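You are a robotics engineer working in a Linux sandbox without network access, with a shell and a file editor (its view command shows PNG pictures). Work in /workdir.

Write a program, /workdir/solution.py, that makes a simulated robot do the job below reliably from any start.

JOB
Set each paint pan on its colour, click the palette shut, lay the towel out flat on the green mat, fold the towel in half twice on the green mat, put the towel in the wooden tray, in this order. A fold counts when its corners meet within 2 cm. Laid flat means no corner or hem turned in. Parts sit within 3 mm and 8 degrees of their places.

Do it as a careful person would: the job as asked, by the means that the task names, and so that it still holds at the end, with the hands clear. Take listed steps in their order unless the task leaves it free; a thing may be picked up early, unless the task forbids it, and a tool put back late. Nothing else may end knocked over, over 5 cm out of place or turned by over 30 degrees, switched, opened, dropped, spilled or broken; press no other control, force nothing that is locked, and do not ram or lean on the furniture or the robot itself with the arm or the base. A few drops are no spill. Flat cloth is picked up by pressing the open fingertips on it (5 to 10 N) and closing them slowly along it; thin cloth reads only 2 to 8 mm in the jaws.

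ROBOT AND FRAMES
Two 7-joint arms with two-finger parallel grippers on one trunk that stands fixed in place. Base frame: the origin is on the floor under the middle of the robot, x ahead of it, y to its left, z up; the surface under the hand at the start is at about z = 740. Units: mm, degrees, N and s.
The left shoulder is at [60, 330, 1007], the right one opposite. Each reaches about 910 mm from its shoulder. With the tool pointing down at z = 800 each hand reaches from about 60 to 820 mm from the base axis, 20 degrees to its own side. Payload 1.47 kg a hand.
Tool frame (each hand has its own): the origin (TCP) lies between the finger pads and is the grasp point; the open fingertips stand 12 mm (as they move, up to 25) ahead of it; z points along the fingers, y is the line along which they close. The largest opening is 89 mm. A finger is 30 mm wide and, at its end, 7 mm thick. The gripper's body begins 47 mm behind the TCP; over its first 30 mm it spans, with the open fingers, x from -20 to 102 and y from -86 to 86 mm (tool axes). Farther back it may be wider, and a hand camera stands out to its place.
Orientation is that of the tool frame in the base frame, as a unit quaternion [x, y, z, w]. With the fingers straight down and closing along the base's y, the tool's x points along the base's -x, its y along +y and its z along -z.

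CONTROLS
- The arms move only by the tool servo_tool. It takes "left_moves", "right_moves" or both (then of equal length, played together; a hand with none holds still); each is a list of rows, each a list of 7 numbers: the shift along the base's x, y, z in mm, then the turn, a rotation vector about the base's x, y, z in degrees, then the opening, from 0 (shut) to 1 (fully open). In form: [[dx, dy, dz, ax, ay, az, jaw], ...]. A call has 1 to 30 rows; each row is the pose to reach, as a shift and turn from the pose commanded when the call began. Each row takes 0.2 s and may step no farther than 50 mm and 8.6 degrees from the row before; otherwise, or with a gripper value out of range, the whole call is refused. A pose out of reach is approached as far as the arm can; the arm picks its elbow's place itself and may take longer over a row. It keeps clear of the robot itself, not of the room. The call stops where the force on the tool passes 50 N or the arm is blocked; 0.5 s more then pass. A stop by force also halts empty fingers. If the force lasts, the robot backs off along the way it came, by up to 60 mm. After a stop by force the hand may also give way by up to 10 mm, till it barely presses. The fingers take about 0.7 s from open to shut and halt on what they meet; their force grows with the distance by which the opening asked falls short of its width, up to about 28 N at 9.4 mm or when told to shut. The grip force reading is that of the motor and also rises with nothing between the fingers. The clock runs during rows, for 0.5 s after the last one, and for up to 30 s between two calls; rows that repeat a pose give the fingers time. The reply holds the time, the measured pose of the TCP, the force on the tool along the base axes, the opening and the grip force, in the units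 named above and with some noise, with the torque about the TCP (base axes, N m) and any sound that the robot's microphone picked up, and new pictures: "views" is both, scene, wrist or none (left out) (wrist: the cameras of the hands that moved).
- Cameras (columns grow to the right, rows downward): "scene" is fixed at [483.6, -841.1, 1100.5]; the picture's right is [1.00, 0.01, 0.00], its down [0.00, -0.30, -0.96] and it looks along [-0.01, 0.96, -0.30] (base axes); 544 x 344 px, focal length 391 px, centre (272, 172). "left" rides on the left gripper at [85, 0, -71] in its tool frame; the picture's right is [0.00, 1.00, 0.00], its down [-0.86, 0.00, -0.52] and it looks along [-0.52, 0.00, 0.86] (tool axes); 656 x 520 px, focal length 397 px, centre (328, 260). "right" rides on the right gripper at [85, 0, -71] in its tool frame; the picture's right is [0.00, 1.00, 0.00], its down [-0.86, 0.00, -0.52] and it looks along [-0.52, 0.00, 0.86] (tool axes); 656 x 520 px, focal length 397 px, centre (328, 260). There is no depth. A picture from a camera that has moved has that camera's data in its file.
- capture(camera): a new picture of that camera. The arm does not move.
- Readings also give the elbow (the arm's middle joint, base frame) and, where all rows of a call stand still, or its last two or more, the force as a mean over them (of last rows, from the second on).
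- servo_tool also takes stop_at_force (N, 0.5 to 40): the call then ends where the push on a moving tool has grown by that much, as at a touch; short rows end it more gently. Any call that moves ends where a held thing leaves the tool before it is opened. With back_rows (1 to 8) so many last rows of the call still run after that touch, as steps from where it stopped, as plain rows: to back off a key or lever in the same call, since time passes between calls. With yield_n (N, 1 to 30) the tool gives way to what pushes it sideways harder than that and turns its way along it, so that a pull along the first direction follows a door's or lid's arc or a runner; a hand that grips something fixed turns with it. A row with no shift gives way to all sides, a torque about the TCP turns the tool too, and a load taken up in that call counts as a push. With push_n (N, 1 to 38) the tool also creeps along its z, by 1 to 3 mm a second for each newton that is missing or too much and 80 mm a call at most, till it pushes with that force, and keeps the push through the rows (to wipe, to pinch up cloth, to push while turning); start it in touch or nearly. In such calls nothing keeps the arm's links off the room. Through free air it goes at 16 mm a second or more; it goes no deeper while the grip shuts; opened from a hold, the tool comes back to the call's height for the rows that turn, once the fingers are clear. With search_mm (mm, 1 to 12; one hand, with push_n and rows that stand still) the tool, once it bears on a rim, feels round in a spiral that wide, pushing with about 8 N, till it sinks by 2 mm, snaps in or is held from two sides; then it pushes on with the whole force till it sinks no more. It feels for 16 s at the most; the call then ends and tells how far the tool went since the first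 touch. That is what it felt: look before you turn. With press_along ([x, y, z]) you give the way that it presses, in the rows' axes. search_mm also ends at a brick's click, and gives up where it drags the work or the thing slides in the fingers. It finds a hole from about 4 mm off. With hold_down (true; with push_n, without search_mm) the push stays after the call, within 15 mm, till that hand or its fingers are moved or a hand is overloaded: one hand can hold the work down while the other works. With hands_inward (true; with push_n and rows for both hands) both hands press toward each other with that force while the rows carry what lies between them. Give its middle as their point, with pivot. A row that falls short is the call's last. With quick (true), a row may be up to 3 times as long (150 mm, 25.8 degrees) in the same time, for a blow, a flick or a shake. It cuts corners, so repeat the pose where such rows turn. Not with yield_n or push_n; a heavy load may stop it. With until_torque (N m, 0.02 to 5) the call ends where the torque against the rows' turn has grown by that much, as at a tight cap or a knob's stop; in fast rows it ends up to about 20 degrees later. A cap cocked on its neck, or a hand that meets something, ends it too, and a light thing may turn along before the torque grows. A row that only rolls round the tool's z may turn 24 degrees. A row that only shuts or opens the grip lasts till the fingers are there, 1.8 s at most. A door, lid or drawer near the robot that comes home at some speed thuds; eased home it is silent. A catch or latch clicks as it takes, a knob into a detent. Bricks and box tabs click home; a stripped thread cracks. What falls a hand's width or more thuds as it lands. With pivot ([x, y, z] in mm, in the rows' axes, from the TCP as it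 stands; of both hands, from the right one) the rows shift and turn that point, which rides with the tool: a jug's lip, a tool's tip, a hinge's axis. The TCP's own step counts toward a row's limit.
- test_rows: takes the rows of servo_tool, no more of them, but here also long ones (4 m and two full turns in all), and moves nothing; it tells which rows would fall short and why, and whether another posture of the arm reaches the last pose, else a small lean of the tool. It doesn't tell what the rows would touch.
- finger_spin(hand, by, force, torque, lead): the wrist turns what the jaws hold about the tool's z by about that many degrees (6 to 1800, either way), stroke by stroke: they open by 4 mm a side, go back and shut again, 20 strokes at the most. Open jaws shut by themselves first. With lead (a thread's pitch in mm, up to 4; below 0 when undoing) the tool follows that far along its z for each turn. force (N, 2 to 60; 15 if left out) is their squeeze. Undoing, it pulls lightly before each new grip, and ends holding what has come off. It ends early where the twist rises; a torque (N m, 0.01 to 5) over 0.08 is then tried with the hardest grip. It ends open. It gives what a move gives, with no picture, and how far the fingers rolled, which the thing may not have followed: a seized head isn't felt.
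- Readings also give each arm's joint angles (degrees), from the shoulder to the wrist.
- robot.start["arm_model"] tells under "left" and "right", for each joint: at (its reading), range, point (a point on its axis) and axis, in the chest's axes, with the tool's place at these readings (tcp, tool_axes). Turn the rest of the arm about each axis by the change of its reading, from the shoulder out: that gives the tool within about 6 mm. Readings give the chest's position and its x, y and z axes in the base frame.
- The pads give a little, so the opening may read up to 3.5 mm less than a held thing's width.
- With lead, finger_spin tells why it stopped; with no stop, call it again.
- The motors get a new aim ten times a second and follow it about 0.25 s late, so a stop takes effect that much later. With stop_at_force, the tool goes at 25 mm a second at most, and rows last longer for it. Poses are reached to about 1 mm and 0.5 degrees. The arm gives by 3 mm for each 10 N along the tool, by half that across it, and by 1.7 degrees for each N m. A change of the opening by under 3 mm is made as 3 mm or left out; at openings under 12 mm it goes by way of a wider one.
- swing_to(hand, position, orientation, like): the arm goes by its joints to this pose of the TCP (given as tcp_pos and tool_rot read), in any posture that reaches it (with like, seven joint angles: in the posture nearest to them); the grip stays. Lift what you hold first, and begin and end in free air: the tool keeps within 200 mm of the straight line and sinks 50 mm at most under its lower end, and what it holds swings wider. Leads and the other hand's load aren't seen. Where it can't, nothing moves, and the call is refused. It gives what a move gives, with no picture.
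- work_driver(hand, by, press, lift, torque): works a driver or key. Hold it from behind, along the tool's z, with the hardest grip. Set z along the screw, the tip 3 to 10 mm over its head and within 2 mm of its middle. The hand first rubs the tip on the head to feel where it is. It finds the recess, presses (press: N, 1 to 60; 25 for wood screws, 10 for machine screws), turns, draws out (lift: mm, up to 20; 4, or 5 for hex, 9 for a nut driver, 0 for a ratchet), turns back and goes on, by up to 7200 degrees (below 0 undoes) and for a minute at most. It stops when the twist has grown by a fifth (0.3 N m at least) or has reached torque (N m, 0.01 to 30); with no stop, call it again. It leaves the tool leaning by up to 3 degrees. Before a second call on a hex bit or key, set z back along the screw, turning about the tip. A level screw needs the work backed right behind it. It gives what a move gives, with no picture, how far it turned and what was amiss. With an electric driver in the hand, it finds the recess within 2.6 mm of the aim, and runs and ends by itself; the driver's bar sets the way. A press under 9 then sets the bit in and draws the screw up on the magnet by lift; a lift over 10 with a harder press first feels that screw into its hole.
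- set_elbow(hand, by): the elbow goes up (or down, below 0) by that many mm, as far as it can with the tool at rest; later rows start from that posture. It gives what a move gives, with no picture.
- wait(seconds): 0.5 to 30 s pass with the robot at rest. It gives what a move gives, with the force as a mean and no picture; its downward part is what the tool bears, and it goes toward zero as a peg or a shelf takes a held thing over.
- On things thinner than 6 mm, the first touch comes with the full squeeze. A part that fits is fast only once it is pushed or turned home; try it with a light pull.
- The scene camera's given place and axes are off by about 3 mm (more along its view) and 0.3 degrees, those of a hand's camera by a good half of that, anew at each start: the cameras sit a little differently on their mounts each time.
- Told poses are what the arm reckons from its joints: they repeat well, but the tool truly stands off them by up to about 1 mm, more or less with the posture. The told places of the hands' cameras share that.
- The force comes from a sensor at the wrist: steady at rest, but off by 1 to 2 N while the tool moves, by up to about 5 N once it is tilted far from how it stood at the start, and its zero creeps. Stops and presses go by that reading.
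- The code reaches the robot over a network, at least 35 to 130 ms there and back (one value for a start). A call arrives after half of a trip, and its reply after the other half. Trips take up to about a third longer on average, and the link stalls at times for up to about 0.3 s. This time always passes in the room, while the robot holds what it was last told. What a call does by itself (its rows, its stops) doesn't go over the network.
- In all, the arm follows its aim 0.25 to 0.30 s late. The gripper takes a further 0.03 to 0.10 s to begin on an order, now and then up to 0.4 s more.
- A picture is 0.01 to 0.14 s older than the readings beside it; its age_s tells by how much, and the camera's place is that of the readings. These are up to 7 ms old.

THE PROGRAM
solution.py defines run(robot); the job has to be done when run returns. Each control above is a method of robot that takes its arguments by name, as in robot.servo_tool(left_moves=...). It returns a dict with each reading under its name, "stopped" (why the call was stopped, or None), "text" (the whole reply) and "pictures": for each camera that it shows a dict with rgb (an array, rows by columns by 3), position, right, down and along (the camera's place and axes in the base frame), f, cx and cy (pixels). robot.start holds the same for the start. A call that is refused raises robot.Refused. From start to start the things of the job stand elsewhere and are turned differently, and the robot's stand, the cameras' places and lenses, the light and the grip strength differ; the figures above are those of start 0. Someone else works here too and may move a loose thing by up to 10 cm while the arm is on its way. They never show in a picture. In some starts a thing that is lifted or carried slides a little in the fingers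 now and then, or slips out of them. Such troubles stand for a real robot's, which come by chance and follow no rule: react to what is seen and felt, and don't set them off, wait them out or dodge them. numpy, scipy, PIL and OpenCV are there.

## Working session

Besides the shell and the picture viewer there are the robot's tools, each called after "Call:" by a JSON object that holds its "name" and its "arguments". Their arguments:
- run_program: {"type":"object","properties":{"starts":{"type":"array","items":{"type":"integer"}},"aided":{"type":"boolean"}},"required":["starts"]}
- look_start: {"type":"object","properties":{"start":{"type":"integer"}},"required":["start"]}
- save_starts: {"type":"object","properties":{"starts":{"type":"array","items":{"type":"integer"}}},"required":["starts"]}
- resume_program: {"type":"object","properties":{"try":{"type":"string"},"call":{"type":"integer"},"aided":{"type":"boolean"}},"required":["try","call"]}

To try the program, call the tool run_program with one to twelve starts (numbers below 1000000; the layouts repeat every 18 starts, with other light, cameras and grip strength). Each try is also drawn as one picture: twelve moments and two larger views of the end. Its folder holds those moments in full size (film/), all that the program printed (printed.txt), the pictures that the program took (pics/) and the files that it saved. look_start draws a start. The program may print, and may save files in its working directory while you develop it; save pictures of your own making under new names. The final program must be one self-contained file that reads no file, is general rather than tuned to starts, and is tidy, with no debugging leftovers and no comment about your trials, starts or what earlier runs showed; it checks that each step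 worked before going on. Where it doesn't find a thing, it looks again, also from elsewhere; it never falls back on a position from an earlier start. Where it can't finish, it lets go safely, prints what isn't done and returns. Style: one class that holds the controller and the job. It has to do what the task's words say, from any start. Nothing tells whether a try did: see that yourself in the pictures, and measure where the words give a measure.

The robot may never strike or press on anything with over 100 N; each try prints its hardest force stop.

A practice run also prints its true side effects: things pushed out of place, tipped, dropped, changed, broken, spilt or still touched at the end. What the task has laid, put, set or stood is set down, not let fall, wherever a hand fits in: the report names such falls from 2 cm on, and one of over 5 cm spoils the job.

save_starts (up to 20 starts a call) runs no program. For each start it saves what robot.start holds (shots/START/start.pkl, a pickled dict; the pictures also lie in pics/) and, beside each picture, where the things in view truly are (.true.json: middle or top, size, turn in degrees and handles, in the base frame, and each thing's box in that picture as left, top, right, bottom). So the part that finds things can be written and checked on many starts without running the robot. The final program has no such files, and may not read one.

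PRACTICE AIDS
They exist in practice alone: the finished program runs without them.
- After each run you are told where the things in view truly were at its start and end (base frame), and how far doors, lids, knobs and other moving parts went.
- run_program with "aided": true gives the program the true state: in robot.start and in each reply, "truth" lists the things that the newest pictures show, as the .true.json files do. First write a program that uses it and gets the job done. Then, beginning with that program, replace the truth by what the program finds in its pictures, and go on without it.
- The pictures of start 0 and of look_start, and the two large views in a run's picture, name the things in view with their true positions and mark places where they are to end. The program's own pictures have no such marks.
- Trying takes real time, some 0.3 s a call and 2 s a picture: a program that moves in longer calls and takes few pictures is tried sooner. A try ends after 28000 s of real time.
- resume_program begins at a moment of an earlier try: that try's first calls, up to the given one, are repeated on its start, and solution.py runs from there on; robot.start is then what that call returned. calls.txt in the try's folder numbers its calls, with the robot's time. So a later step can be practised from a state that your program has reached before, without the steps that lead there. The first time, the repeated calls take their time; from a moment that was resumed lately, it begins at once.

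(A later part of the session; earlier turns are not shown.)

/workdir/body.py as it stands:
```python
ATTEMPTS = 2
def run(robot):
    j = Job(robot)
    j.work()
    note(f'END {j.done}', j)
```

```bash
cd /workdir && ls && wc -l p0_head.py p1_ctl.py p2_paints.py p3_towel.py p4_fold.py dev.py body.py && cat p0_head.py p1_ctl.py
```

```text
__pycache__
base.py
body.py
dev.py
exp.py
final.py
mk.sh
mkfinal.py
p0_head.py
p1_ctl.py
p2_paints.py
p3_towel.py
p4_fold.py
pics
runs
shots
solution.py
start0
tmp
  222 p0_head.py
  165 p1_ctl.py
  413 p2_paints.py
  480 p3_towel.py
  230 p4_fold.py
   75 dev.py
    5 body.py
 1590 total
"""Fill and shut a paint palette, then spread, fold and put away a towel."""
from contextlib import suppress

import cv2
import numpy as np
from scipy import interpolate, ndimage, optimize
from scipy.spatial.transform import Rotation as Rot

STEPS = ('set each pan on its colour', 'click the palette shut', 'lay the towel out flat', 'fold it twice',
         'put it in the tray')
HANDS = ('left', 'right')
OTHER = {'left': 'right', 'right': 'left'}
SIDE = {'left': 1.0, 'right': -1.0}
SHOULDER = {'left': np.array([60.0, 330.0, 1007.0]), 'right': np.array([60.0, -330.0, 1007.0])}
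FULL = 88.8                                      # largest opening of the jaws
EYE = np.array([85.0, 0.0, -71.0])               # hand camera in the tool frame
GAZE = np.array([-0.515, 0.0, 0.857])            # and the way it looks
WELLS, PITCH = 7, 23.0                           # the palette's row of wells
WELL, FRAME, FRAME_TOP = (21.0, 32.0), (167.0, 41.0), 11.0
PAN_LENGTH, PAN_TOP, PAN_SEAT = 30.0, 15.0, 5.0   # a pan, and the height of a well's floor
SLAB = (16.4, 27.2)                              # the paint in it
LID, LID_TOP = (176.0, 50.0), 19.5
TRAY, TRAY_TOP = (250.0, 195.0), 25.0
TOWEL = (400.0, 300.0)
SLANT = 45.0                                     # the way the doubled towel is laid, so that both hands reach its end


class Unfinished(Exception):
    """A step of the job could not be done."""


class Mishap(Exception):
    """A try at a step went wrong; the step can be begun again."""


def vec(*values):
    return np.array(values, float)


def unit(v):
    v = np.asarray(v, float)
    return v / max(np.linalg.norm(v), 1e-9)


def dist(a, b):
    return float(np.linalg.norm(np.asarray(a, float) - b))


def heading(v):
    return float(np.degrees(np.arctan2(v[1], v[0])))


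def way(deg):
    return vec(np.cos(np.radians(deg)), np.sin(np.radians(deg)))


def wrap(deg, period=360.0):
    return (deg + period / 2) % period - period / 2


def disc(radius):
    return cv2.getStructuringElement(cv2.MORPH_ELLIPSE, (2 * radius + 1, 2 * radius + 1))


def opened(mask, radius):
    return cv2.morphologyEx(mask.astype(np.uint8), cv2.MORPH_OPEN, disc(radius)) > 0


def closed(mask, radius):
    return cv2.morphologyEx(mask.astype(np.uint8), cv2.MORPH_CLOSE, disc(radius)) > 0


def grown(mask, radius):
    return cv2.dilate(mask.astype(np.uint8), disc(radius)) > 0


def largest(mask):
    labels, count = ndimage.label(mask)
    if count == 0:
        return mask
    return labels == 1 + np.argmax(np.bincount(labels.ravel())[1:])


def axes(pose):
    """Tool axes of a pose [x, y, z, yaw of the camera's side, lean along x, lean along y, opening]."""
    lean = Rot.from_rotvec([pose[5], -pose[4], 0], degrees=True)
    return (lean * Rot.from_euler('z', pose[3], degrees=True)).as_matrix() @ np.diag([1.0, -1.0, -1.0])


def swing(a, b):
    """The turn in degrees from one pose to another, if it went at its fastest rate all the way."""
    frames = Rot.from_matrix([axes(pose) for pose in np.linspace(a, b, 9)])
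    return 8 * np.degrees((frames[1:] * frames[:-1].inv()).magnitude().max())


def ahead(opening):
    """How far the fingertips stand ahead of the TCP; they swing on a link as they close."""
    return np.sqrt(55.0 ** 2 - (opening / 2 - 8.9) ** 2) - 30.0


def aimed(tips, z, x, jaw, near):
    """The pose with the fingertips at tips and these tool axes, and with its yaw nearest to near."""
    lean = unit(z[:2]) * np.degrees(np.arccos(np.clip(-z[2], -1, 1)))
    side = Rot.from_rotvec([lean[1], -lean[0], 0], degrees=True).inv().apply(x)
    return vec(*(tips - z * ahead(jaw)), near + wrap(heading(side) - near), *lean, jaw)


def sideways(point, azimuth, pitch, jaw, back=0.0):
    """The pose that points at a place from the side, with the camera underneath."""
    z, _, up = Rot.from_euler('ZY', [azimuth, pitch], degrees=True).as_matrix().T
    return aimed(point + (ahead(jaw) - back) * z, z, -up, jaw, azimuth - 180 * np.sign(azimuth))


def hem_axes(tilt, roll):
    """The ways into the doubled towel and along its short hem, when that end is tilted up and rolled."""
    return Rot.from_euler('ZYX', [SLANT, tilt, -roll], degrees=True).as_matrix().T[:2]


def project(pic, points):
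    d = np.asarray(points, float) - pic['position']
    depth = np.maximum(d @ pic['along'], 1.0)
    return np.stack([pic['cx'] + pic['f'] * (d @ pic['right']) / depth,
                     pic['cy'] + pic['f'] * (d @ pic['down']) / depth], -1)


def ray_to(pic, pixels):
    px = np.asarray(pixels, float)
    return (pic['along'] + (px[..., :1] - pic['cx']) / pic['f'] * pic['right']
            + (px[..., 1:] - pic['cy']) / pic['f'] * pic['down'])


def on_plane(pic, pixels, z):
    ray = ray_to(pic, pixels)
    return (pic['position'] + ray * (z - pic['position'][2]) / np.minimum(ray[..., 2:], -1e-6))[..., :2]


def crossing(a, u, b, v):
    """The point where the rays from a along u and from b along v come nearest, and by how much they miss."""
    s, t = np.linalg.lstsq(np.stack([u, -v], 1), b - a, rcond=None)[0]
    return (a + s * u + b + t * v) / 2, dist(a + s * u, b + t * v)


def plan_view(pic, low, high, z, cell=1.0):
    """The picture as it falls on the level plane z: colours, where it is valid, and each cell's place."""
    x, y = np.meshgrid(np.arange(low[0], high[0], cell), np.arange(low[1], high[1], cell), indexing='ij')
    px = project(pic, np.dstack([x, y, np.full_like(x, z)])).astype(np.float32) - 0.5
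    rgb = cv2.remap(pic['rgb'].astype(np.float32), px, None, cv2.INTER_LINEAR)
    seen = cv2.remap(pic['clear'].astype(np.uint8), px, None, cv2.INTER_NEAREST) > 0
    return rgb, seen, np.dstack([x, y])


def chroma(rgb):
    """Log ratios of green to red and of green to blue, which shade leaves alone."""
    log = np.log(np.asarray(rgb, np.float32) + 6.0)
    return np.stack([log[..., 1] - log[..., 0], log[..., 1] - log[..., 2]], -1)


def placed(place, points):
    """Points given in the frame of a thing that stands at place = (x, y, yaw)."""
    points = np.asarray(points, float)
    return place[:2] + points[..., :1] * way(place[2]) + points[..., 1:] * way(place[2] + 90)


def border(size, middle=(0.0, 0.0), gap=1.0):
    """Points along a rectangle's sides, each with its outward normal."""
    rows = []
    for k in (0, 1):
        half = size[1 - k] / 2 - 1.5
        for run in np.linspace(-half, half, int(2 * half / gap) + 1):
            for sign in (-1, 1):
                rows.append([*np.roll([sign * size[k] / 2, run], k) + middle, *np.roll([sign, 0], k)])
    return np.array(rows, float)


def fit_edges(pic, inside, edges, guess, z, slack=(4.0, 6.0), depth=0.7, wall=0.0):
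    """The place near guess where a thing's top edges lie best on the picture, and how well they do (0 to 1).

    inside is a picture that falls by about 1 across an edge. Where a side is in view, its edge counts less;
    for a thing of one colour, wall is the height of that side, and its lower edge is taken.
    """
    inside = np.where(pic['clear'], inside, np.nan).astype(np.float32)
    outward = placed(vec(0, 0, guess[2]), edges[:, 2:])
    facing = ((pic['position'][:2] - placed(guess, edges[:, :2])) * outward).sum(1)
    weight = np.where(facing > 0.1 * (pic['position'][2] - z), 1.0 if wall else 0.35, 1.0)
    level = (z - wall * (facing > 0))[:, None]
    probes = np.stack([edges[:, :2] - depth * edges[:, 2:], edges[:, :2] + depth * edges[:, 2:]])
    best, shift, turn = np.array(guess, float), *slack
    for count in (int(shift / depth) + 1, 2, 2, 2):
        grid = np.stack(np.meshgrid(*[np.linspace(-shift, shift, 2 * count + 1)] * 2), -1).reshape(-1, 2)
        found = []
        for yaw in best[2] + np.unique(np.linspace(-turn, turn, 7 if count > 2 else 5)):
            xy = placed(vec(*best[:2], yaw), probes)[:, None] + grid[:, None]
            px = project(pic, np.concatenate([xy, level + 0 * xy[..., :1]], -1)).astype(np.float32) - 0.5
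            inner, outer = (cv2.remap(inside, p, None, cv2.INTER_LINEAR, borderValue=np.nan) for p in px)
            counts = np.isfinite(inner - outer) * weight
            score = (np.tanh(np.nan_to_num(inner - outer)) * counts).sum(1) / (counts.sum(1) + 12)
            found.append((score.max(), *(best[:2] + grid[score.argmax()]), yaw))
        score, *best = max(found)
        best, shift, turn = np.array(best), shift / count, turn / 2.5
    return best, score


def colour_at(pic, place, size, z):
    """The median colour of a level rectangle."""
    grid = np.stack(np.meshgrid(*(np.linspace(-s / 2, s / 2, 9) for s in size)), -1)
    px = project(pic, np.dstack([placed(place, grid), np.full((9, 9), z)])).astype(np.float32) - 0.5
    return np.median(cv2.remap(pic['rgb'], px, None, cv2.INTER_LINEAR).reshape(-1, 3), axis=0)


def boxes(mask, xy, size, slack):
    """The places of those patches of a plan view's mask that are rectangles of about this size."""
    labels, _ = ndimage.label(mask)
    cell = dist(xy[0, 0], xy[0, 1])
    found = []
    for k in np.nonzero(np.bincount(labels.ravel())[1:] * cell ** 2 > 0.5 * (size[0] - slack) * (size[1] - slack))[0]:
        points = xy[labels == k + 1].astype(np.float32)
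        middle, sides, yaw = cv2.minAreaRect(points)
        if (sides[0] > sides[1]) != (size[0] > size[1]):
            sides, yaw = sides[::-1], yaw + 90
        if max(abs(np.subtract(sides, size))) < slack and len(points) * cell ** 2 > 0.7 * sides[0] * sides[1]:
            found.append(vec(*middle, yaw))
    return found
class Job:
    def __init__(self, robot):
        self.robot = robot
        self.state = robot.start
        self.cmd = {hand: self.measured(hand) for hand in HANDS}
        for pose in self.cmd.values():
            pose[6] *= pose[6] > 12
        self.table = 740.0
        self.done = 0
        self.mat = self.palette = self.marks = self.white = self.grey = None
        self.facing, self.heard = {}, ''
        self.sunk = {hand: 0.0 for hand in HANDS}
        self.filled, self.taken, self.gripped, self.bias = 0, None, PAN_LENGTH, vec(0, 0)

    # ------------------------------------------------------------------ moving

    def measured(self, hand):
        x, _, z = Rot.from_quat(self.state[hand + '_tool_rot']).as_matrix().T
        place, jaw = np.array(self.state[hand + '_tcp_pos'], float), self.opening(hand)
        guess = heading(place - SHOULDER[hand]) + SIDE[hand] * self.state[hand + '_joint angles'][6]
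        return aimed(place + z * ahead(jaw), z, x, jaw, guess)

    def opening(self, hand):
        return float(self.state[hand + '_opening'])

    def force(self, hand):
        return np.array(self.state.get(hand + '_mean force', self.state[hand + '_wrist_force']), float)

    def tips(self, hand):
        pose = self.cmd[hand]
        return pose[:3] + axes(pose)[:, 2] * ahead(pose[6])

    @staticmethod
    def reaches(hand, pose):
        along = axes(pose)[:, 2]
        wrist = pose[:3] - 247 * along - SHOULDER[hand]
        return np.linalg.norm(wrist - 76 * unit(wrist - along * (wrist @ along))) < 634

    @staticmethod
    def easy_yaw(hand, xy, yaw):
        """Of the two turns that close along the same line, the one farther from the wrist's stops."""
        out = heading(np.asarray(xy[:2]) - SHOULDER[hand][:2])
        return out + wrap(yaw - out, 180)

    def pose(self, hand, xy, z, yaw=None, jaw=None, lean=(0, 0), give=None):
        """The pose with the fingertips at xy, z. Where reach is short, the tool leans along give."""
        yaw = self.cmd[hand][3] if yaw is None else yaw
        jaw = self.cmd[hand][6] if jaw is None else jaw
        out = unit(np.asarray(xy[:2]) - SHOULDER[hand][:2])
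        give = out if give is None else unit(give) * np.sign(out @ give)
        pose = vec(0, 0, 0, yaw, *lean, jaw)
        for _ in range(80):
            pose[:3] = vec(xy[0], xy[1], z) - axes(pose)[:, 2] * ahead(jaw)
            if self.reaches(hand, pose):
                break
            pose[4:6] += give
        return pose

    def viewpoint(self, hand, eye, target, yaw=0.0, jaw=FULL, above=10.0):
        """The pose whose camera, near eye, has target some degrees above the picture's middle."""
        gaze = Rot.from_euler('y', above, degrees=True).apply(GAZE)
        eye, pose = np.array(eye, float), vec(0, 0, 0, yaw, 0, 0, jaw)
        for _ in range(60):
            for _ in range(8):
                pose[4:6] += np.degrees(unit(target - eye) - axes(pose) @ gaze)[:2]
            pose[:3] = eye - axes(pose) @ EYE
            if self.reaches(hand, pose):
                break
            eye += 8 * unit(SHOULDER[hand] - eye)
        return pose

    def call(self, name, **args):
        try:
            self.state = getattr(self.robot, name)(**args)
        except self.robot.Refused as refusal:
            raise Mishap(f'a move was refused: {refusal}') from None
        self.heard += ' '.join(line for line in self.state['text'].split('\n') if line.startswith('heard'))
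        return self.state

    def move(self, ways, step=48.0, views=None, **options):
        """Take each hand through its list of poses; tells whether all of them got to the end."""
        ways = {hand: np.atleast_2d(np.array(poses, float)) for hand, poses in ways.items()}
        count = max(len(poses) for poses in ways.values())
        last = {hand: self.cmd[hand] for hand in ways}
        path = {hand: [] for hand in ways}
        for k, length in enumerate(np.broadcast_to(step, count)):
            goal = {hand: poses[min(k, len(poses) - 1)] for hand, poses in ways.items()}
            rows = max(max(dist(goal[h][:3], last[h][:3]) / length, swing(last[h], goal[h]) / 8.2) for h in ways)
            rows = max(1, int(np.ceil(rows - 1e-6)))
            for hand in ways:
                path[hand] += list(np.linspace(last[hand], goal[hand], rows + 1)[1:])
            last = goal
        while True:
            size = min(30, *(len(poses) for poses in path.values()))
            while any(dist(p[3:6], self.cmd[h][3:6]) > 170 for h in path for p in path[h][:size]):
                size -= 1
            part = {hand: poses[:size] for hand, poses in path.items()}
            path = {hand: poses[size:] for hand, poses in path.items()}
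            final = not any(len(poses) for poses in path.values())
            if not self.play(part, **options, **({'views': views} if views and final else {})):
                return False
            if final:
                return True

    def play(self, part, **options):
        rows = {}
        for hand, poses in part.items():
            back = axes(self.cmd[hand]).T
            rows[hand + '_moves'] = [
                [float(v) for v in (*(p[:3] - self.cmd[hand][:3]),
                                    *Rot.from_matrix(axes(p) @ back).as_rotvec(degrees=True),
                                    np.clip(p[6] / FULL, 0, 1))] for p in poses]
        reply = self.call('servo_tool', **rows, **options)
        whole = not reply['stopped'] and 'out of reach' not in reply['text']
        for hand, poses in part.items():
            self.cmd[hand] = poses[-1].copy()
            if not whole or 'push_n' in options:
                self.cmd[hand][:6] = self.measured(hand)[:6]
        return whole

    def untwist(self, hand):
        """With the hand high in free air, bring the elbow back into the arm's plane."""
        joints = self.state[hand + '_joint angles']
        if abs(joints[2]) > 40:
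            out = heading(self.cmd[hand][:2] - SHOULDER[hand][:2])
            with suppress(Mishap):
                self.call('swing_to', hand=hand, position=self.state[hand + '_tcp_pos'],
                          orientation=self.state[hand + '_tool_rot'], like=[out, 0, 0, 110, 0, 70, joints[6]])
                self.cmd[hand][:6] = self.measured(hand)[:6]

    def shifted(self, hand, dx=0.0, dy=0.0, dz=0.0, jaw=None):
        pose = self.cmd[hand] + vec(dx, dy, dz, 0, 0, 0, 0)
        pose[6] = pose[6] if jaw is None else jaw
        return pose

    def pause(self, hands, rows=2, views=None):
        self.move({hand: [self.cmd[hand]] * rows for hand in hands}, views=views)

    # ------------------------------------------------------------------ seeing

    def picture(self, hand):
        """The hand camera's picture from where the hand is now, with its own fingers masked."""
        pictures = self.state.get('pictures') or {}
        pic = dict(pictures[hand] if hand in pictures else self.robot.capture(camera=hand)['pictures'][hand])
        for key in ('position', 'right', 'down', 'along'):
            pic[key] = np.array(pic[key], float)
        pic['position'] += self.sunk[hand] * pic['along']
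        pic['clear'] = self.finger_mask(pic, self.opening(hand))
        return pic

    @staticmethod
    def finger_mask(pic, opening):
        lens = dict(pic, position=EYE, right=vec(0, 1, 0), down=np.cross(GAZE, [0, 1, 0]), along=GAZE)
        clear = np.ones(pic['rgb'].shape[:2], np.uint8)
        half, end = opening / 2, ahead(opening)
        for sign in (-1, 1):
            for solid in ([(16, half - 1, end + 1), (16, half + 8, end + 1), (16, half - 1, end - 50), (16, half + 8, end - 50)],
                          [(16, half, end - 19), (16, half + 12, end - 19), (16, half, end - 50), (16, half + 13, end - 50)],
                          [(15, half + 2, end - 42), (15, half + 18, end - 44), (15, 14, -66), (15, 42, -66)]):
                points = [(s * x, sign * y, z) for x, y, z in solid for s in (-1, 1)]
                cv2.fillConvexPoly(clear, cv2.convexHull(project(lens, points).astype(np.int32)), 0)
        clear[[0, -1]] = 0
        clear[:, [0, -1]] = 0
        return clear > 0
```

```bash
cd /workdir && cat p2_paints.py
```

```text
    # ------------------------------------------------------------------ seeing the paints

    def look_down(self, xy, height, hand='right'):
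        """A picture from straight above a place."""
        if self.tips(hand)[2] < self.table + 100:
            self.move({hand: self.shifted(hand, dz=60)})
        self.move({hand: self.viewpoint(hand, vec(*xy, self.table + height), vec(*xy, self.table), above=0)},
                  views='wrist')
        pic = self.picture(hand)
        self.untwist(hand)
        return pic

    def right_of_mat(self):
        """Places to look down on, one after another, for the things that lie to the right of the mat."""
        middle = vec(self.mat[:, 0].mean() + 70, self.mat_low[1] - 110)
        return [middle + shift for shift in ((0, 0), (-110, -130), (110, -130), (60, 110), (-150, 60))]

    @staticmethod
    def whole_view(pic, z, cell=1.0):
        reach = 0.8 * (pic['position'][2] - z)
        return plan_view(pic, pic['position'][:2] - reach, pic['position'][:2] + reach, z, cell)

    def ground(self, place, along):
        """The height of what the palette or its lid lies on, at points along it; an end may be on the mat."""
        ends = [2.0 * self.on_mat(placed(place, (end, 0)), 2) for end in (-LID[0] / 2, LID[0] / 2)]
        return self.table + np.interp(along, (-LID[0] / 2, LID[0] / 2), ends)

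    def fit_palette(self, pic, guess):
        """The palette's place, from the edges of its white frame and of its empty wells."""
        frame = border(FRAME, gap=2.0)
        edges = np.concatenate([frame] + [frame[frame[:, 2] != 0]] * 2 + [
            border(WELL, (PITCH * (k - WELLS // 2), 0), 2.0) * (1, 1, -1, -1) for k in range(self.filled, WELLS)])
        white = np.log(pic['rgb'].min(2) + 25.0) / 0.6
        return fit_edges(pic, white, edges, guess, self.ground(guess, edges[:, 0]) + FRAME_TOP, (4.0, 2.0),
                         wall=FRAME_TOP - PAN_SEAT)

    def find_palette(self, pic):
        rgb, seen, xy = self.whole_view(pic, self.table + FRAME_TOP, 1.5)
        white = np.where(seen, rgb.min(2), np.median(rgb.min(2)[seen]))
        grid = np.stack(np.meshgrid(*[np.arange(-92, 93, 1.5)] * 2, indexing='ij'), -1)
        found = []
        for yaw in np.arange(0, 180, 3):
            along, across = abs(grid @ way(yaw)), abs(grid @ way(yaw + 90))
            frame = (along < FRAME[0] / 2) & (across < FRAME[1] / 2)
            frame &= ~((across < WELL[1] / 2) & (abs(wrap(along, PITCH)) < WELL[0] / 2) & (along < WELLS * PITCH / 2))
            rest = (along < FRAME[0] / 2 + 4) & (across < FRAME[1] / 2 + 5) & ~frame
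            match = cv2.filter2D(white, -1, (frame / frame.sum() - rest / rest.sum()).astype(np.float32))
            found.append((match.max(), *xy.reshape(-1, 2)[match.argmax()], yaw))
        _, x, y, yaw = max(found)
        near = 90.0 if self.palette is None else self.palette[2]
        yaw = near + wrap(yaw - near, 180)
        place, score = max((self.fit_palette(pic, vec(*placed(vec(x, y, yaw), (shift, 0)), yaw))
                            for shift in (-PITCH, 0, PITCH)), key=lambda fit: fit[1])
        print('palette', place.round(1), round(score, 2))
        return place if score > 0.35 else None

    def survey_palette(self):
        """Find the palette and look at it from close by; returns that picture."""
        spots = self.right_of_mat()
        for spot in spots if self.palette is None else [None] + spots:
            place = self.palette if spot is None else self.find_palette(self.look_down(spot, 430))
            if place is not None:
                pic = self.look_down(place[:2] - (10, 0), 230 + 10 * self.filled)
                place = self.find_palette(pic)
            if place is not None:
                self.palette = place
                return pic
        raise Unfinished('the palette was not found')

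    def well(self, k):
        return vec(*placed(self.palette, (PITCH * (k - WELLS // 2), 0)), self.palette[2])

    def well_floor(self, k):
        return self.ground(self.palette, PITCH * (k - WELLS // 2)) + PAN_SEAT

    def over_palette(self, xy, margin):
        local = placed(vec(0, 0, -self.palette[2]), xy[:2] - self.palette[:2])
        return (abs(local) < np.divide(LID, 2) + margin).all()

    def read_marks(self):
        """Note the colour in each empty well and the frame's white; its known size tells how the camera sits."""
        pic = self.survey_palette()
        self.sunk['right'] = max(np.arange(-8.0, 9), key=lambda d: self.fit_palette(
            dict(pic, position=pic['position'] + d * pic['along']), self.palette)[1])
        pic['position'] += self.sunk['right'] * pic['along']
        self.palette = self.fit_palette(pic, self.palette)[0]
        print('sunk', self.sunk)
        self.marks = [colour_at(pic, self.well(k), (8, 16), self.well_floor(k)) for k in range(WELLS)]
        strip = vec(*placed(self.palette, (0, (FRAME[1] + WELL[1]) / 4)), self.palette[2])
        self.white = colour_at(pic, strip, (150, 1), self.table + FRAME_TOP)
        tints = chroma(pic['rgb'][pic['clear']])
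        self.grey = np.median(tints[(abs(tints) < 0.2).all(1)], axis=0)
        print('marks', np.array(self.marks).tolist(), self.white)

    def unlike(self, colour, k):
        """How far a paint's hue is from that of a well; glare makes paint paler but leaves its hue."""
        paint, mark = (c / self.white - (c / self.white).mean() for c in (colour, self.marks[k]))
        if np.linalg.norm(mark) < 0.08:
            return np.linalg.norm(paint) / 0.08
        return dist(unit(paint), unit(mark)) / 0.35 + max(0.0, 0.1 - np.linalg.norm(paint)) / 0.03

    @staticmethod
    def fit_pan(pic, guess, z, slack=(3.0, 9.0)):
        """A pan's place from the edges of its paint, how well they fit, and the paint's colour."""
        colour = colour_at(pic, guess, (8, 16), z)
        apart = np.linalg.norm(pic['rgb'] - colour.astype(np.float32), axis=-1)
        place, score = fit_edges(pic, -np.minimum(apart / 50, 1.5), border(SLAB), guess, z, slack)
        return place, score, colour_at(pic, place, (10, 20), z)

    @staticmethod
    def fit_held_pan(pic, guess, z):
        """The place of the pan in the fingers, whose foot is at z, from the white side that faces the camera."""
        edges = np.array([row for y in np.linspace(-11, 11, 12) for row in ((8.3, y, 1, 0, 0), (7.0, y, -1, 0, 13.6))]
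                         + [(8.0, 15 * s, 0, s, h) for h in np.linspace(7, 13, 7) for s in (-1, 1)])
        white = np.log(pic['rgb'].min(2) + 25.0) / 0.4
        return fit_edges(dict(pic, clear=True), white, edges[:, :4], guess, z + edges[:, 4], (7.0, 5.0), 0.5)

    def has_rim(self, pic, place, z, colour):
        """Whether a patch of colour has a pan's white rim round it."""
        ring = placed(place, border(np.add(SLAB, 1.6))[:, :2])
        px = project(pic, np.column_stack([ring, np.full(len(ring), z - 0.7)])).astype(np.float32) - 0.5
        rim = np.median(cv2.remap(pic['rgb'], px[None], None, cv2.INTER_LINEAR).min(2))
        grey = np.ptp(colour) < 0.2 * colour.max()
        return rim > max((1.5 if grey else 0.85) * colour.min(), 0.5 * self.white.min())

    def find_pans(self, pic):
        """Even patches of a pan's size with a white rim: their places, colours and how well their edges fit."""
        z = self.table + PAN_TOP
        rgb, seen, xy = self.whole_view(pic, z, 0.7)
        smooth = cv2.GaussianBlur(rgb, (0, 0), 1.0)
        steep = np.sqrt(sum(cv2.Sobel(smooth, -1, *d) ** 2 for d in ((0, 1), (1, 0))).sum(2)) / 8
        pans = []
        for level in (14, 9, 6, 4):
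            for guess in boxes(opened(seen & (steep < level), 2), xy, np.subtract(SLAB, 3), 4.5):
                if all(dist(guess[:2], pan[0][:2]) > 10 for pan in pans):
                    place, score, colour = self.fit_pan(pic, guess, z)
                    if score > 0.28 and self.has_rim(pic, place, z, colour):
                        pans.append((place, colour, score))
        return pans

    def locate_pans(self):
        """Where the pans for the empty wells are; they are sought on the palette itself last of all."""
        wells, pans = range(self.filled, WELLS), []

        def match(pans):
            cost = np.array([[min(self.unlike(colour, k) - score, 3.0) for _, colour, score in pans] for k in wells])
            print(cost.round(1).min(1) if pans else None, len(pans))
            return {wells[a]: pans[b][0] for a, b in zip(*optimize.linear_sum_assignment(cost)) if cost[a, b] < 1.0}

        for spot in self.right_of_mat():
            pans += [pan for pan in self.find_pans(self.look_down(spot, 400))
                     if not self.over_palette(pan[0], 0) and all(dist(pan[0][:2], other[0][:2]) > 12 for other in pans)]
            if len(match(pans)) == len(wells):
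                return match(pans)
        return {**match(self.find_pans(self.look_down(self.palette[:2], 260))), **match(pans)}

    def is_seated(self, pic, k):
        z = self.well_floor(k) + PAN_TOP
        place, score, colour = self.fit_pan(pic, self.well(k), z, (3.0, 6.0))
        print('well', k, (place - self.well(k)).round(1), round(score, 2), colour, round(self.unlike(colour, k), 1))
        return (score > 0.33 and self.has_rim(pic, place, z, colour) and self.unlike(colour, k) < 1.2
                and dist(place[:2], self.well(k)[:2]) < 4 and abs(place[2] - self.palette[2]) < 7)

    def count_seated(self):
        """How many wells, from the first on, hold their pans; one that should but seems not to gets a second look."""
        pic = self.survey_palette()
        for k in range(WELLS):
            if not self.is_seated(pic, k):
                if k >= self.filled or not self.is_seated(self.look_down(self.well(k)[:2], 220), k):
                    return k
        return WELLS

    def find_toppled(self, near, height):
        """The white patch of a pan's size that is nearest to a place: its place, turned its long way, and length."""
        pic = self.look_down(near[:2], height)
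        rgb, seen, xy = plan_view(pic, near[:2] - height / 2, near[:2] + height / 2, self.table + 20, 0.5)
        light = rgb.min(2)
        white = seen & (light > (np.percentile(light[seen], 60) + np.percentile(light[seen], 99.9)) / 2)
        labels, count = ndimage.label(opened(white & (light > 0.8 * rgb.max(2)), 9))
        found = []
        for k in range(count):
            middle, sides, yaw = cv2.minAreaRect(xy[labels == k + 1].astype(np.float32))
            if 15 < max(sides) < 42 and min(sides) < 30:
                found.append((vec(*middle, yaw + 90 * (sides[0] > sides[1])), max(sides)))
        print('toppled', found)
        return min(found, key=lambda patch: dist(patch[0][:2], near[:2]), default=(None, None))

    def teal(self, rgb):
        """About 1 on the lid and 0 on the table, the mat and whatever is white."""
        tint = chroma(rgb) - chroma(self.white)
        return np.clip(np.minimum((tint[..., 0] - 0.1) / 0.4, (0.11 - tint[..., 1]) / 0.14), 0, 1)

    def fit_lid(self, pic, guess, z, slack):
        return fit_edges(pic, 1.5 * self.teal(pic['rgb']), border(LID, gap=2.0), guess, z - 1, slack, 1.0, LID_TOP - 2)

    def locate_lid(self):
        z = self.table + LID_TOP
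        for spot in self.right_of_mat():
            pic = self.look_down(spot - (0, 80), 400)
            rgb, seen, xy = self.whole_view(pic, z)
            teal = opened(seen & (self.teal(cv2.blur(rgb, (3, 3))) > 0.5), 6)
            for guess in boxes(teal, xy, np.add(LID, 4), 18):
                place, score = self.fit_lid(pic, guess, z, (9.0, 3.0))
                print('lid', guess.round(1), place.round(1), round(score, 2))
                if score > 0.2:
                    return place
        raise Unfinished('the lid was not found')

    # ------------------------------------------------------------------ handling the pans and the lid

    def holding(self, place, z, hold):
        """The right hand's pose that brings the thing in it to a place, with the fingertips at the height z."""
        yaw = place[2] - hold[2]
        return self.pose('right', placed(vec(*place[:2], yaw), -hold[:2]), z, yaw,
                         lean=placed(vec(0, 0, yaw), hold[3:]))

    def hold_on(self, place):
        """How a thing at this place sits in the right hand: its place and the tool's lean, in the hand's frame."""
        pose = self.measured('right')
        back = vec(0, 0, -pose[3])
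        tips = pose[:3] + axes(pose)[:, 2] * ahead(self.cmd['right'][6])
        return vec(*placed(back, place[:2] - tips[:2]), wrap(place[2] - pose[3], 180),
                   *placed(back, self.cmd['right'][4:6]))

    def lower(self, pose, force):
        """Feel the right hand's way down to a pose; returns how far above it the hand met something."""
        self.move({'right': pose}, step=3.0, stop_at_force=force)
        return self.measured('right')[2] - pose[2] + 0.3 * max(0.0, self.force('right')[2] - force)

    def feel(self, xy, yaw, high, low):
        """The height at which the right hand's shut fingertips meet something, coming down from high."""
        self.move({'right': [self.pose('right', xy, high + 20, yaw, 0), self.pose('right', xy, high, yaw, 0)]})
        return low + self.lower(self.pose('right', xy, low), 3)

    def hover(self, place, height, jaw, unsure):
        """Look at a thing from close by; returns the height of its foot, which is felt where it is unsure."""
        foot = self.table + sum(self.on_mat(place[:2], margin) for margin in (-8, 8))
        self.move({'right': self.shifted('right', dz=max(0.0, self.table + 58 - self.tips('right')[2]))})
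        if unsure:
            top = self.feel(place[:2], place[2], self.table + height + 30, self.table + height - 3)
            foot = top - height - 1 if top > foot + height + 3.5 else foot
        self.move({'right': self.pose('right', place[:2], foot + height + 44, place[2], jaw)}, views='wrist')
        return foot

    def grasp(self, xy, z, yaw, width, known=True):
        """From above, take a thing of this width, or of about this width, between the right hand's fingertips."""
        jaw, self.gripped = width + 10, width
        self.move({'right': [self.pose('right', xy, z + 22, yaw, jaw)]})
        if not self.move({'right': self.pose('right', xy, z, yaw, jaw)}, step=6, stop_at_force=6):
            raise Mishap('something is in the way of the fingers')
        rise = ahead(width) - ahead(jaw)
        self.move({'right': [self.shifted('right', dz=rise, jaw=j) for j in (jaw, width - 12 if known else 1)]})
        self.gripped = width if known else max(self.opening('right'), 16)
        self.check_grip()
        if z < self.table + 11:
            self.taken = self.cmd['right'].copy()

    def check_grip(self):
        if not -5 < self.opening('right') - self.gripped < 2.5:
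            raise Mishap('the fingers do not hold it')

    def release(self):
        jaw = max(self.gripped, self.opening('right')) + 9 if self.cmd['right'][6] < self.gripped else None
        self.move({'right': [self.shifted('right', dz=0.5, jaw=jaw), self.shifted('right', dz=45, jaw=jaw)]}, step=25)

    def seat(self, place, z, hold, short, force):
        """Lower what the right hand holds into its place, trying a little to the sides where it meets a rim."""
        rim = 0.0
        for offset in ((0, 0), (1.3, 0), (-1.3, 0), (0, 1.4), (0, -1.4), (2.6, 0), (-2.6, 0),
                       (2, 1.8), (2, -1.8), (-2, 1.8), (-2, -1.8)):
            pose = self.holding(vec(*placed(place, self.bias + offset), place[2]), z, hold)
            above = pose + vec(0, 0, max(2 * short + 5, rim + 3), 0, 0, 0, 0)
            self.move({'right': [self.shifted('right', dz=3 * any(offset)), above, above]}, step=12)
            self.check_grip()
            left = self.lower(pose - vec(0, 0, 1, 0, 0, 0, 0), force) - 1
            print('seat', offset, round(left, 1))
            self.check_grip()
            if left < max(short, rim - 2 * short):
                self.bias = 0.9 * self.bias + 0.6 * vec(*offset)
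                return
            rim = max(rim, left)
        self.bias = vec(0, 0)
        raise Mishap('it does not go in')

    def put_back(self):
        """After a mishap: set down what the right hand may still hold where it was taken, and draw the hand up."""
        if 0 < self.cmd['right'][6] < self.opening('right') - 5 and self.taken is not None:
            pose = vec(*self.taken[:6], self.cmd['right'][6])
            above = pose + vec(0, 0, 28, 0, 0, 0, 0)
            self.move({'right': [self.shifted('right', dz=max(0.0, above[2] - self.cmd['right'][2])), above]})
            self.lower(pose, 4)
        self.release()

    def set_pan(self, k, place, unsure):
        """Take the pan at a place by its ends and set it into its well, with the fingers clear of the pan before."""
        out = heading(place[:2] - SHOULDER['right'][:2]) + 50
        place = vec(*place[:2], out + wrap(place[2] - out, 180))
        foot = self.hover(place, PAN_TOP, 40, unsure)
        place, score, colour = self.fit_pan(self.picture('right'), place, foot + PAN_TOP, (5.0, 9.0))
        print('near', k, place.round(1), round(score, 2), colour)
        if score < 0.25 or self.unlike(colour, k) > 1.5:
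            raise Mishap('the pan is not where it was seen')
        self.grasp(placed(place, (6.0 * (k > 0), 0)), foot + 7.5, place[2], PAN_LENGTH)
        hold, high = self.hold_on(place), max(self.table + 35, foot + 18)
        self.move({'right': [self.shifted('right', dz=high - foot - 7.5), self.holding(self.well(k), high, hold)]},
                  step=[30, 40], views='wrist')
        self.check_grip()
        pic, pose = self.picture('right'), self.measured('right')
        place, score = self.fit_held_pan(pic, vec(*self.well(k)[:2], pose[3]), pose[2] - ahead(PAN_LENGTH) - 7.5)
        palette, fit = self.fit_palette(pic, self.palette)
        print('held', place.round(1), round(score, 2), 'palette', palette.round(1), round(fit, 2), hold.round(1), self.hold_on(place).round(1))
        if min(fit, score) < 0.35:
            raise Mishap('the pan or its well is not where it should be')
        self.palette = palette
        self.seat(self.well(k), self.well_floor(k) + 7.5, self.hold_on(place), 2.4, 4)
        self.release()

    def turn_upright(self, near):
        """Roll a toppled pan over on the mat, face by face, until it shows its paint."""
        spot = self.mat_low + (230, 90)
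        for _ in range(5):
            place, _ = self.find_toppled(near, 330)
            place, length = (None, None) if place is None else self.find_toppled(place, 200)
            if place is None:
                return
            yaw = 50 + wrap(place[2] - 50, 180)
            top = self.feel(place[:2], yaw, self.table + 55, self.table + 10)
            self.move({'right': self.shifted('right', dz=15)})
            self.grasp(place[:2] + 5 * way(yaw), top - 10, yaw, length + 2, known=False)
            rolled = [self.pose('right', spot, self.table + z, 15, lean=65 * way(15)) for z in (30, 17.5)]
            high = max(self.table + 33, top + 5)
            self.move({'right': [self.shifted('right', dz=high - top + 10), self.pose('right', spot, high, 15), rolled[0]]})
            self.lower(rolled[1], 3)
            self.release()
            near = spot

    def fill_palette(self):
        """Set the pans into their wells, from one end of the palette to the other."""
        self.read_marks()
        doubtful, lost = None, self.palette
        for _ in range(10):
            places = self.locate_pans()
            try:
                if self.filled not in places:
                    self.turn_upright(lost)
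                while self.filled in places:
                    self.set_pan(self.filled, places[self.filled], self.filled == doubtful)
                    self.filled += 1
            except Mishap as mishap:
                print('MISHAP', mishap)
                lost = self.tips('right')
                self.put_back()
            self.filled = doubtful = self.count_seated()
            if self.filled == WELLS:
                return
        raise Unfinished('not every pan is in its well')

    def put_lid_on(self, place, unsure):
        """Take the lid, look at the palette from both sides with the lid in the hand, and lower it on."""
        out = heading(place[:2] - SHOULDER['right'][:2]) + 30
        place = vec(*place[:2], out + wrap(place[2] - out, 180))
        foot = self.hover(vec(*placed(place, (15, 0)), place[2]), LID_TOP, 62, unsure)
        place, score = self.fit_lid(self.picture('right'), place, foot + LID_TOP, (7.0, 3.0))
        print('lid near', place.round(1), score)
        if score < 0.25:
            raise Mishap('the lid is not where it was seen')
        self.grasp(placed(place, (15, 0)), foot + 8, place[2], LID[1])
        hold, high, sights = self.hold_on(place), max(self.table + 39, foot + 20), []
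        self.move({'right': self.shifted('right', dz=high - foot - 8)}, step=30)
        for side in (-66, 66):
            beside = vec(*placed(self.palette, (0, side)), self.palette[2])
            self.move({'right': self.holding(beside, high, hold)}, step=40, views='wrist')
            self.check_grip()
            pic = self.picture('right')
            palette, fit = self.fit_palette(pic, self.palette)
            place, score = self.fit_lid(pic, beside, self.measured('right')[2] - ahead(LID[1]) + LID_TOP - 8, (7.0, 4.0))
            print('held', place.round(1), round(score, 2), 'palette', palette.round(1), round(fit, 2), hold.round(1), self.hold_on(place).round(1))
            if min(fit, score) < 0.25:
                raise Mishap('the lid or the palette is not where it should be')
            sights.append(palette)
        self.palette, self.bias = np.mean(sights, axis=0), vec(0, 0)
        self.seat(self.palette, self.well_floor(WELLS // 2) + 8, self.hold_on(place), 5.0, 8)
        self.release()

    def press_lid(self):
        """Press the lid that lies on the palette until it has snapped home."""
        for along, push in ((0, 26), (-45, 26), (45, 26), (0, 38)):
            top = self.ground(self.palette, along) + PAN_SEAT + LID_TOP
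            proud = self.feel(placed(self.palette, (along, 0)), self.palette[2], top + 13, top - 4) - top
            print('lid top', proud)
            if -3 < proud < 9:
                self.move({'right': [self.cmd['right']] * 7}, push_n=push)
            self.move({'right': self.shifted('right', dz=30)})
            if not -3 < proud < 9:
                break
            if proud < 3 and ('snap' in self.heard or 'click' in self.heard or push > 30):
                return
        raise Mishap('the lid does not snap shut')

    def shut_palette(self):
        self.taken = None
        for turn in range(6):
            place, self.heard = self.locate_lid(), ''
            try:
                if turn and not self.over_palette(place, 25):
                    self.survey_palette()
                self.put_lid_on(place, turn > 0)
                return self.press_lid()
            except Mishap as mishap:
                print('MISHAP', mishap)
                self.put_back()
        raise Unfinished('the palette is not shut')
```

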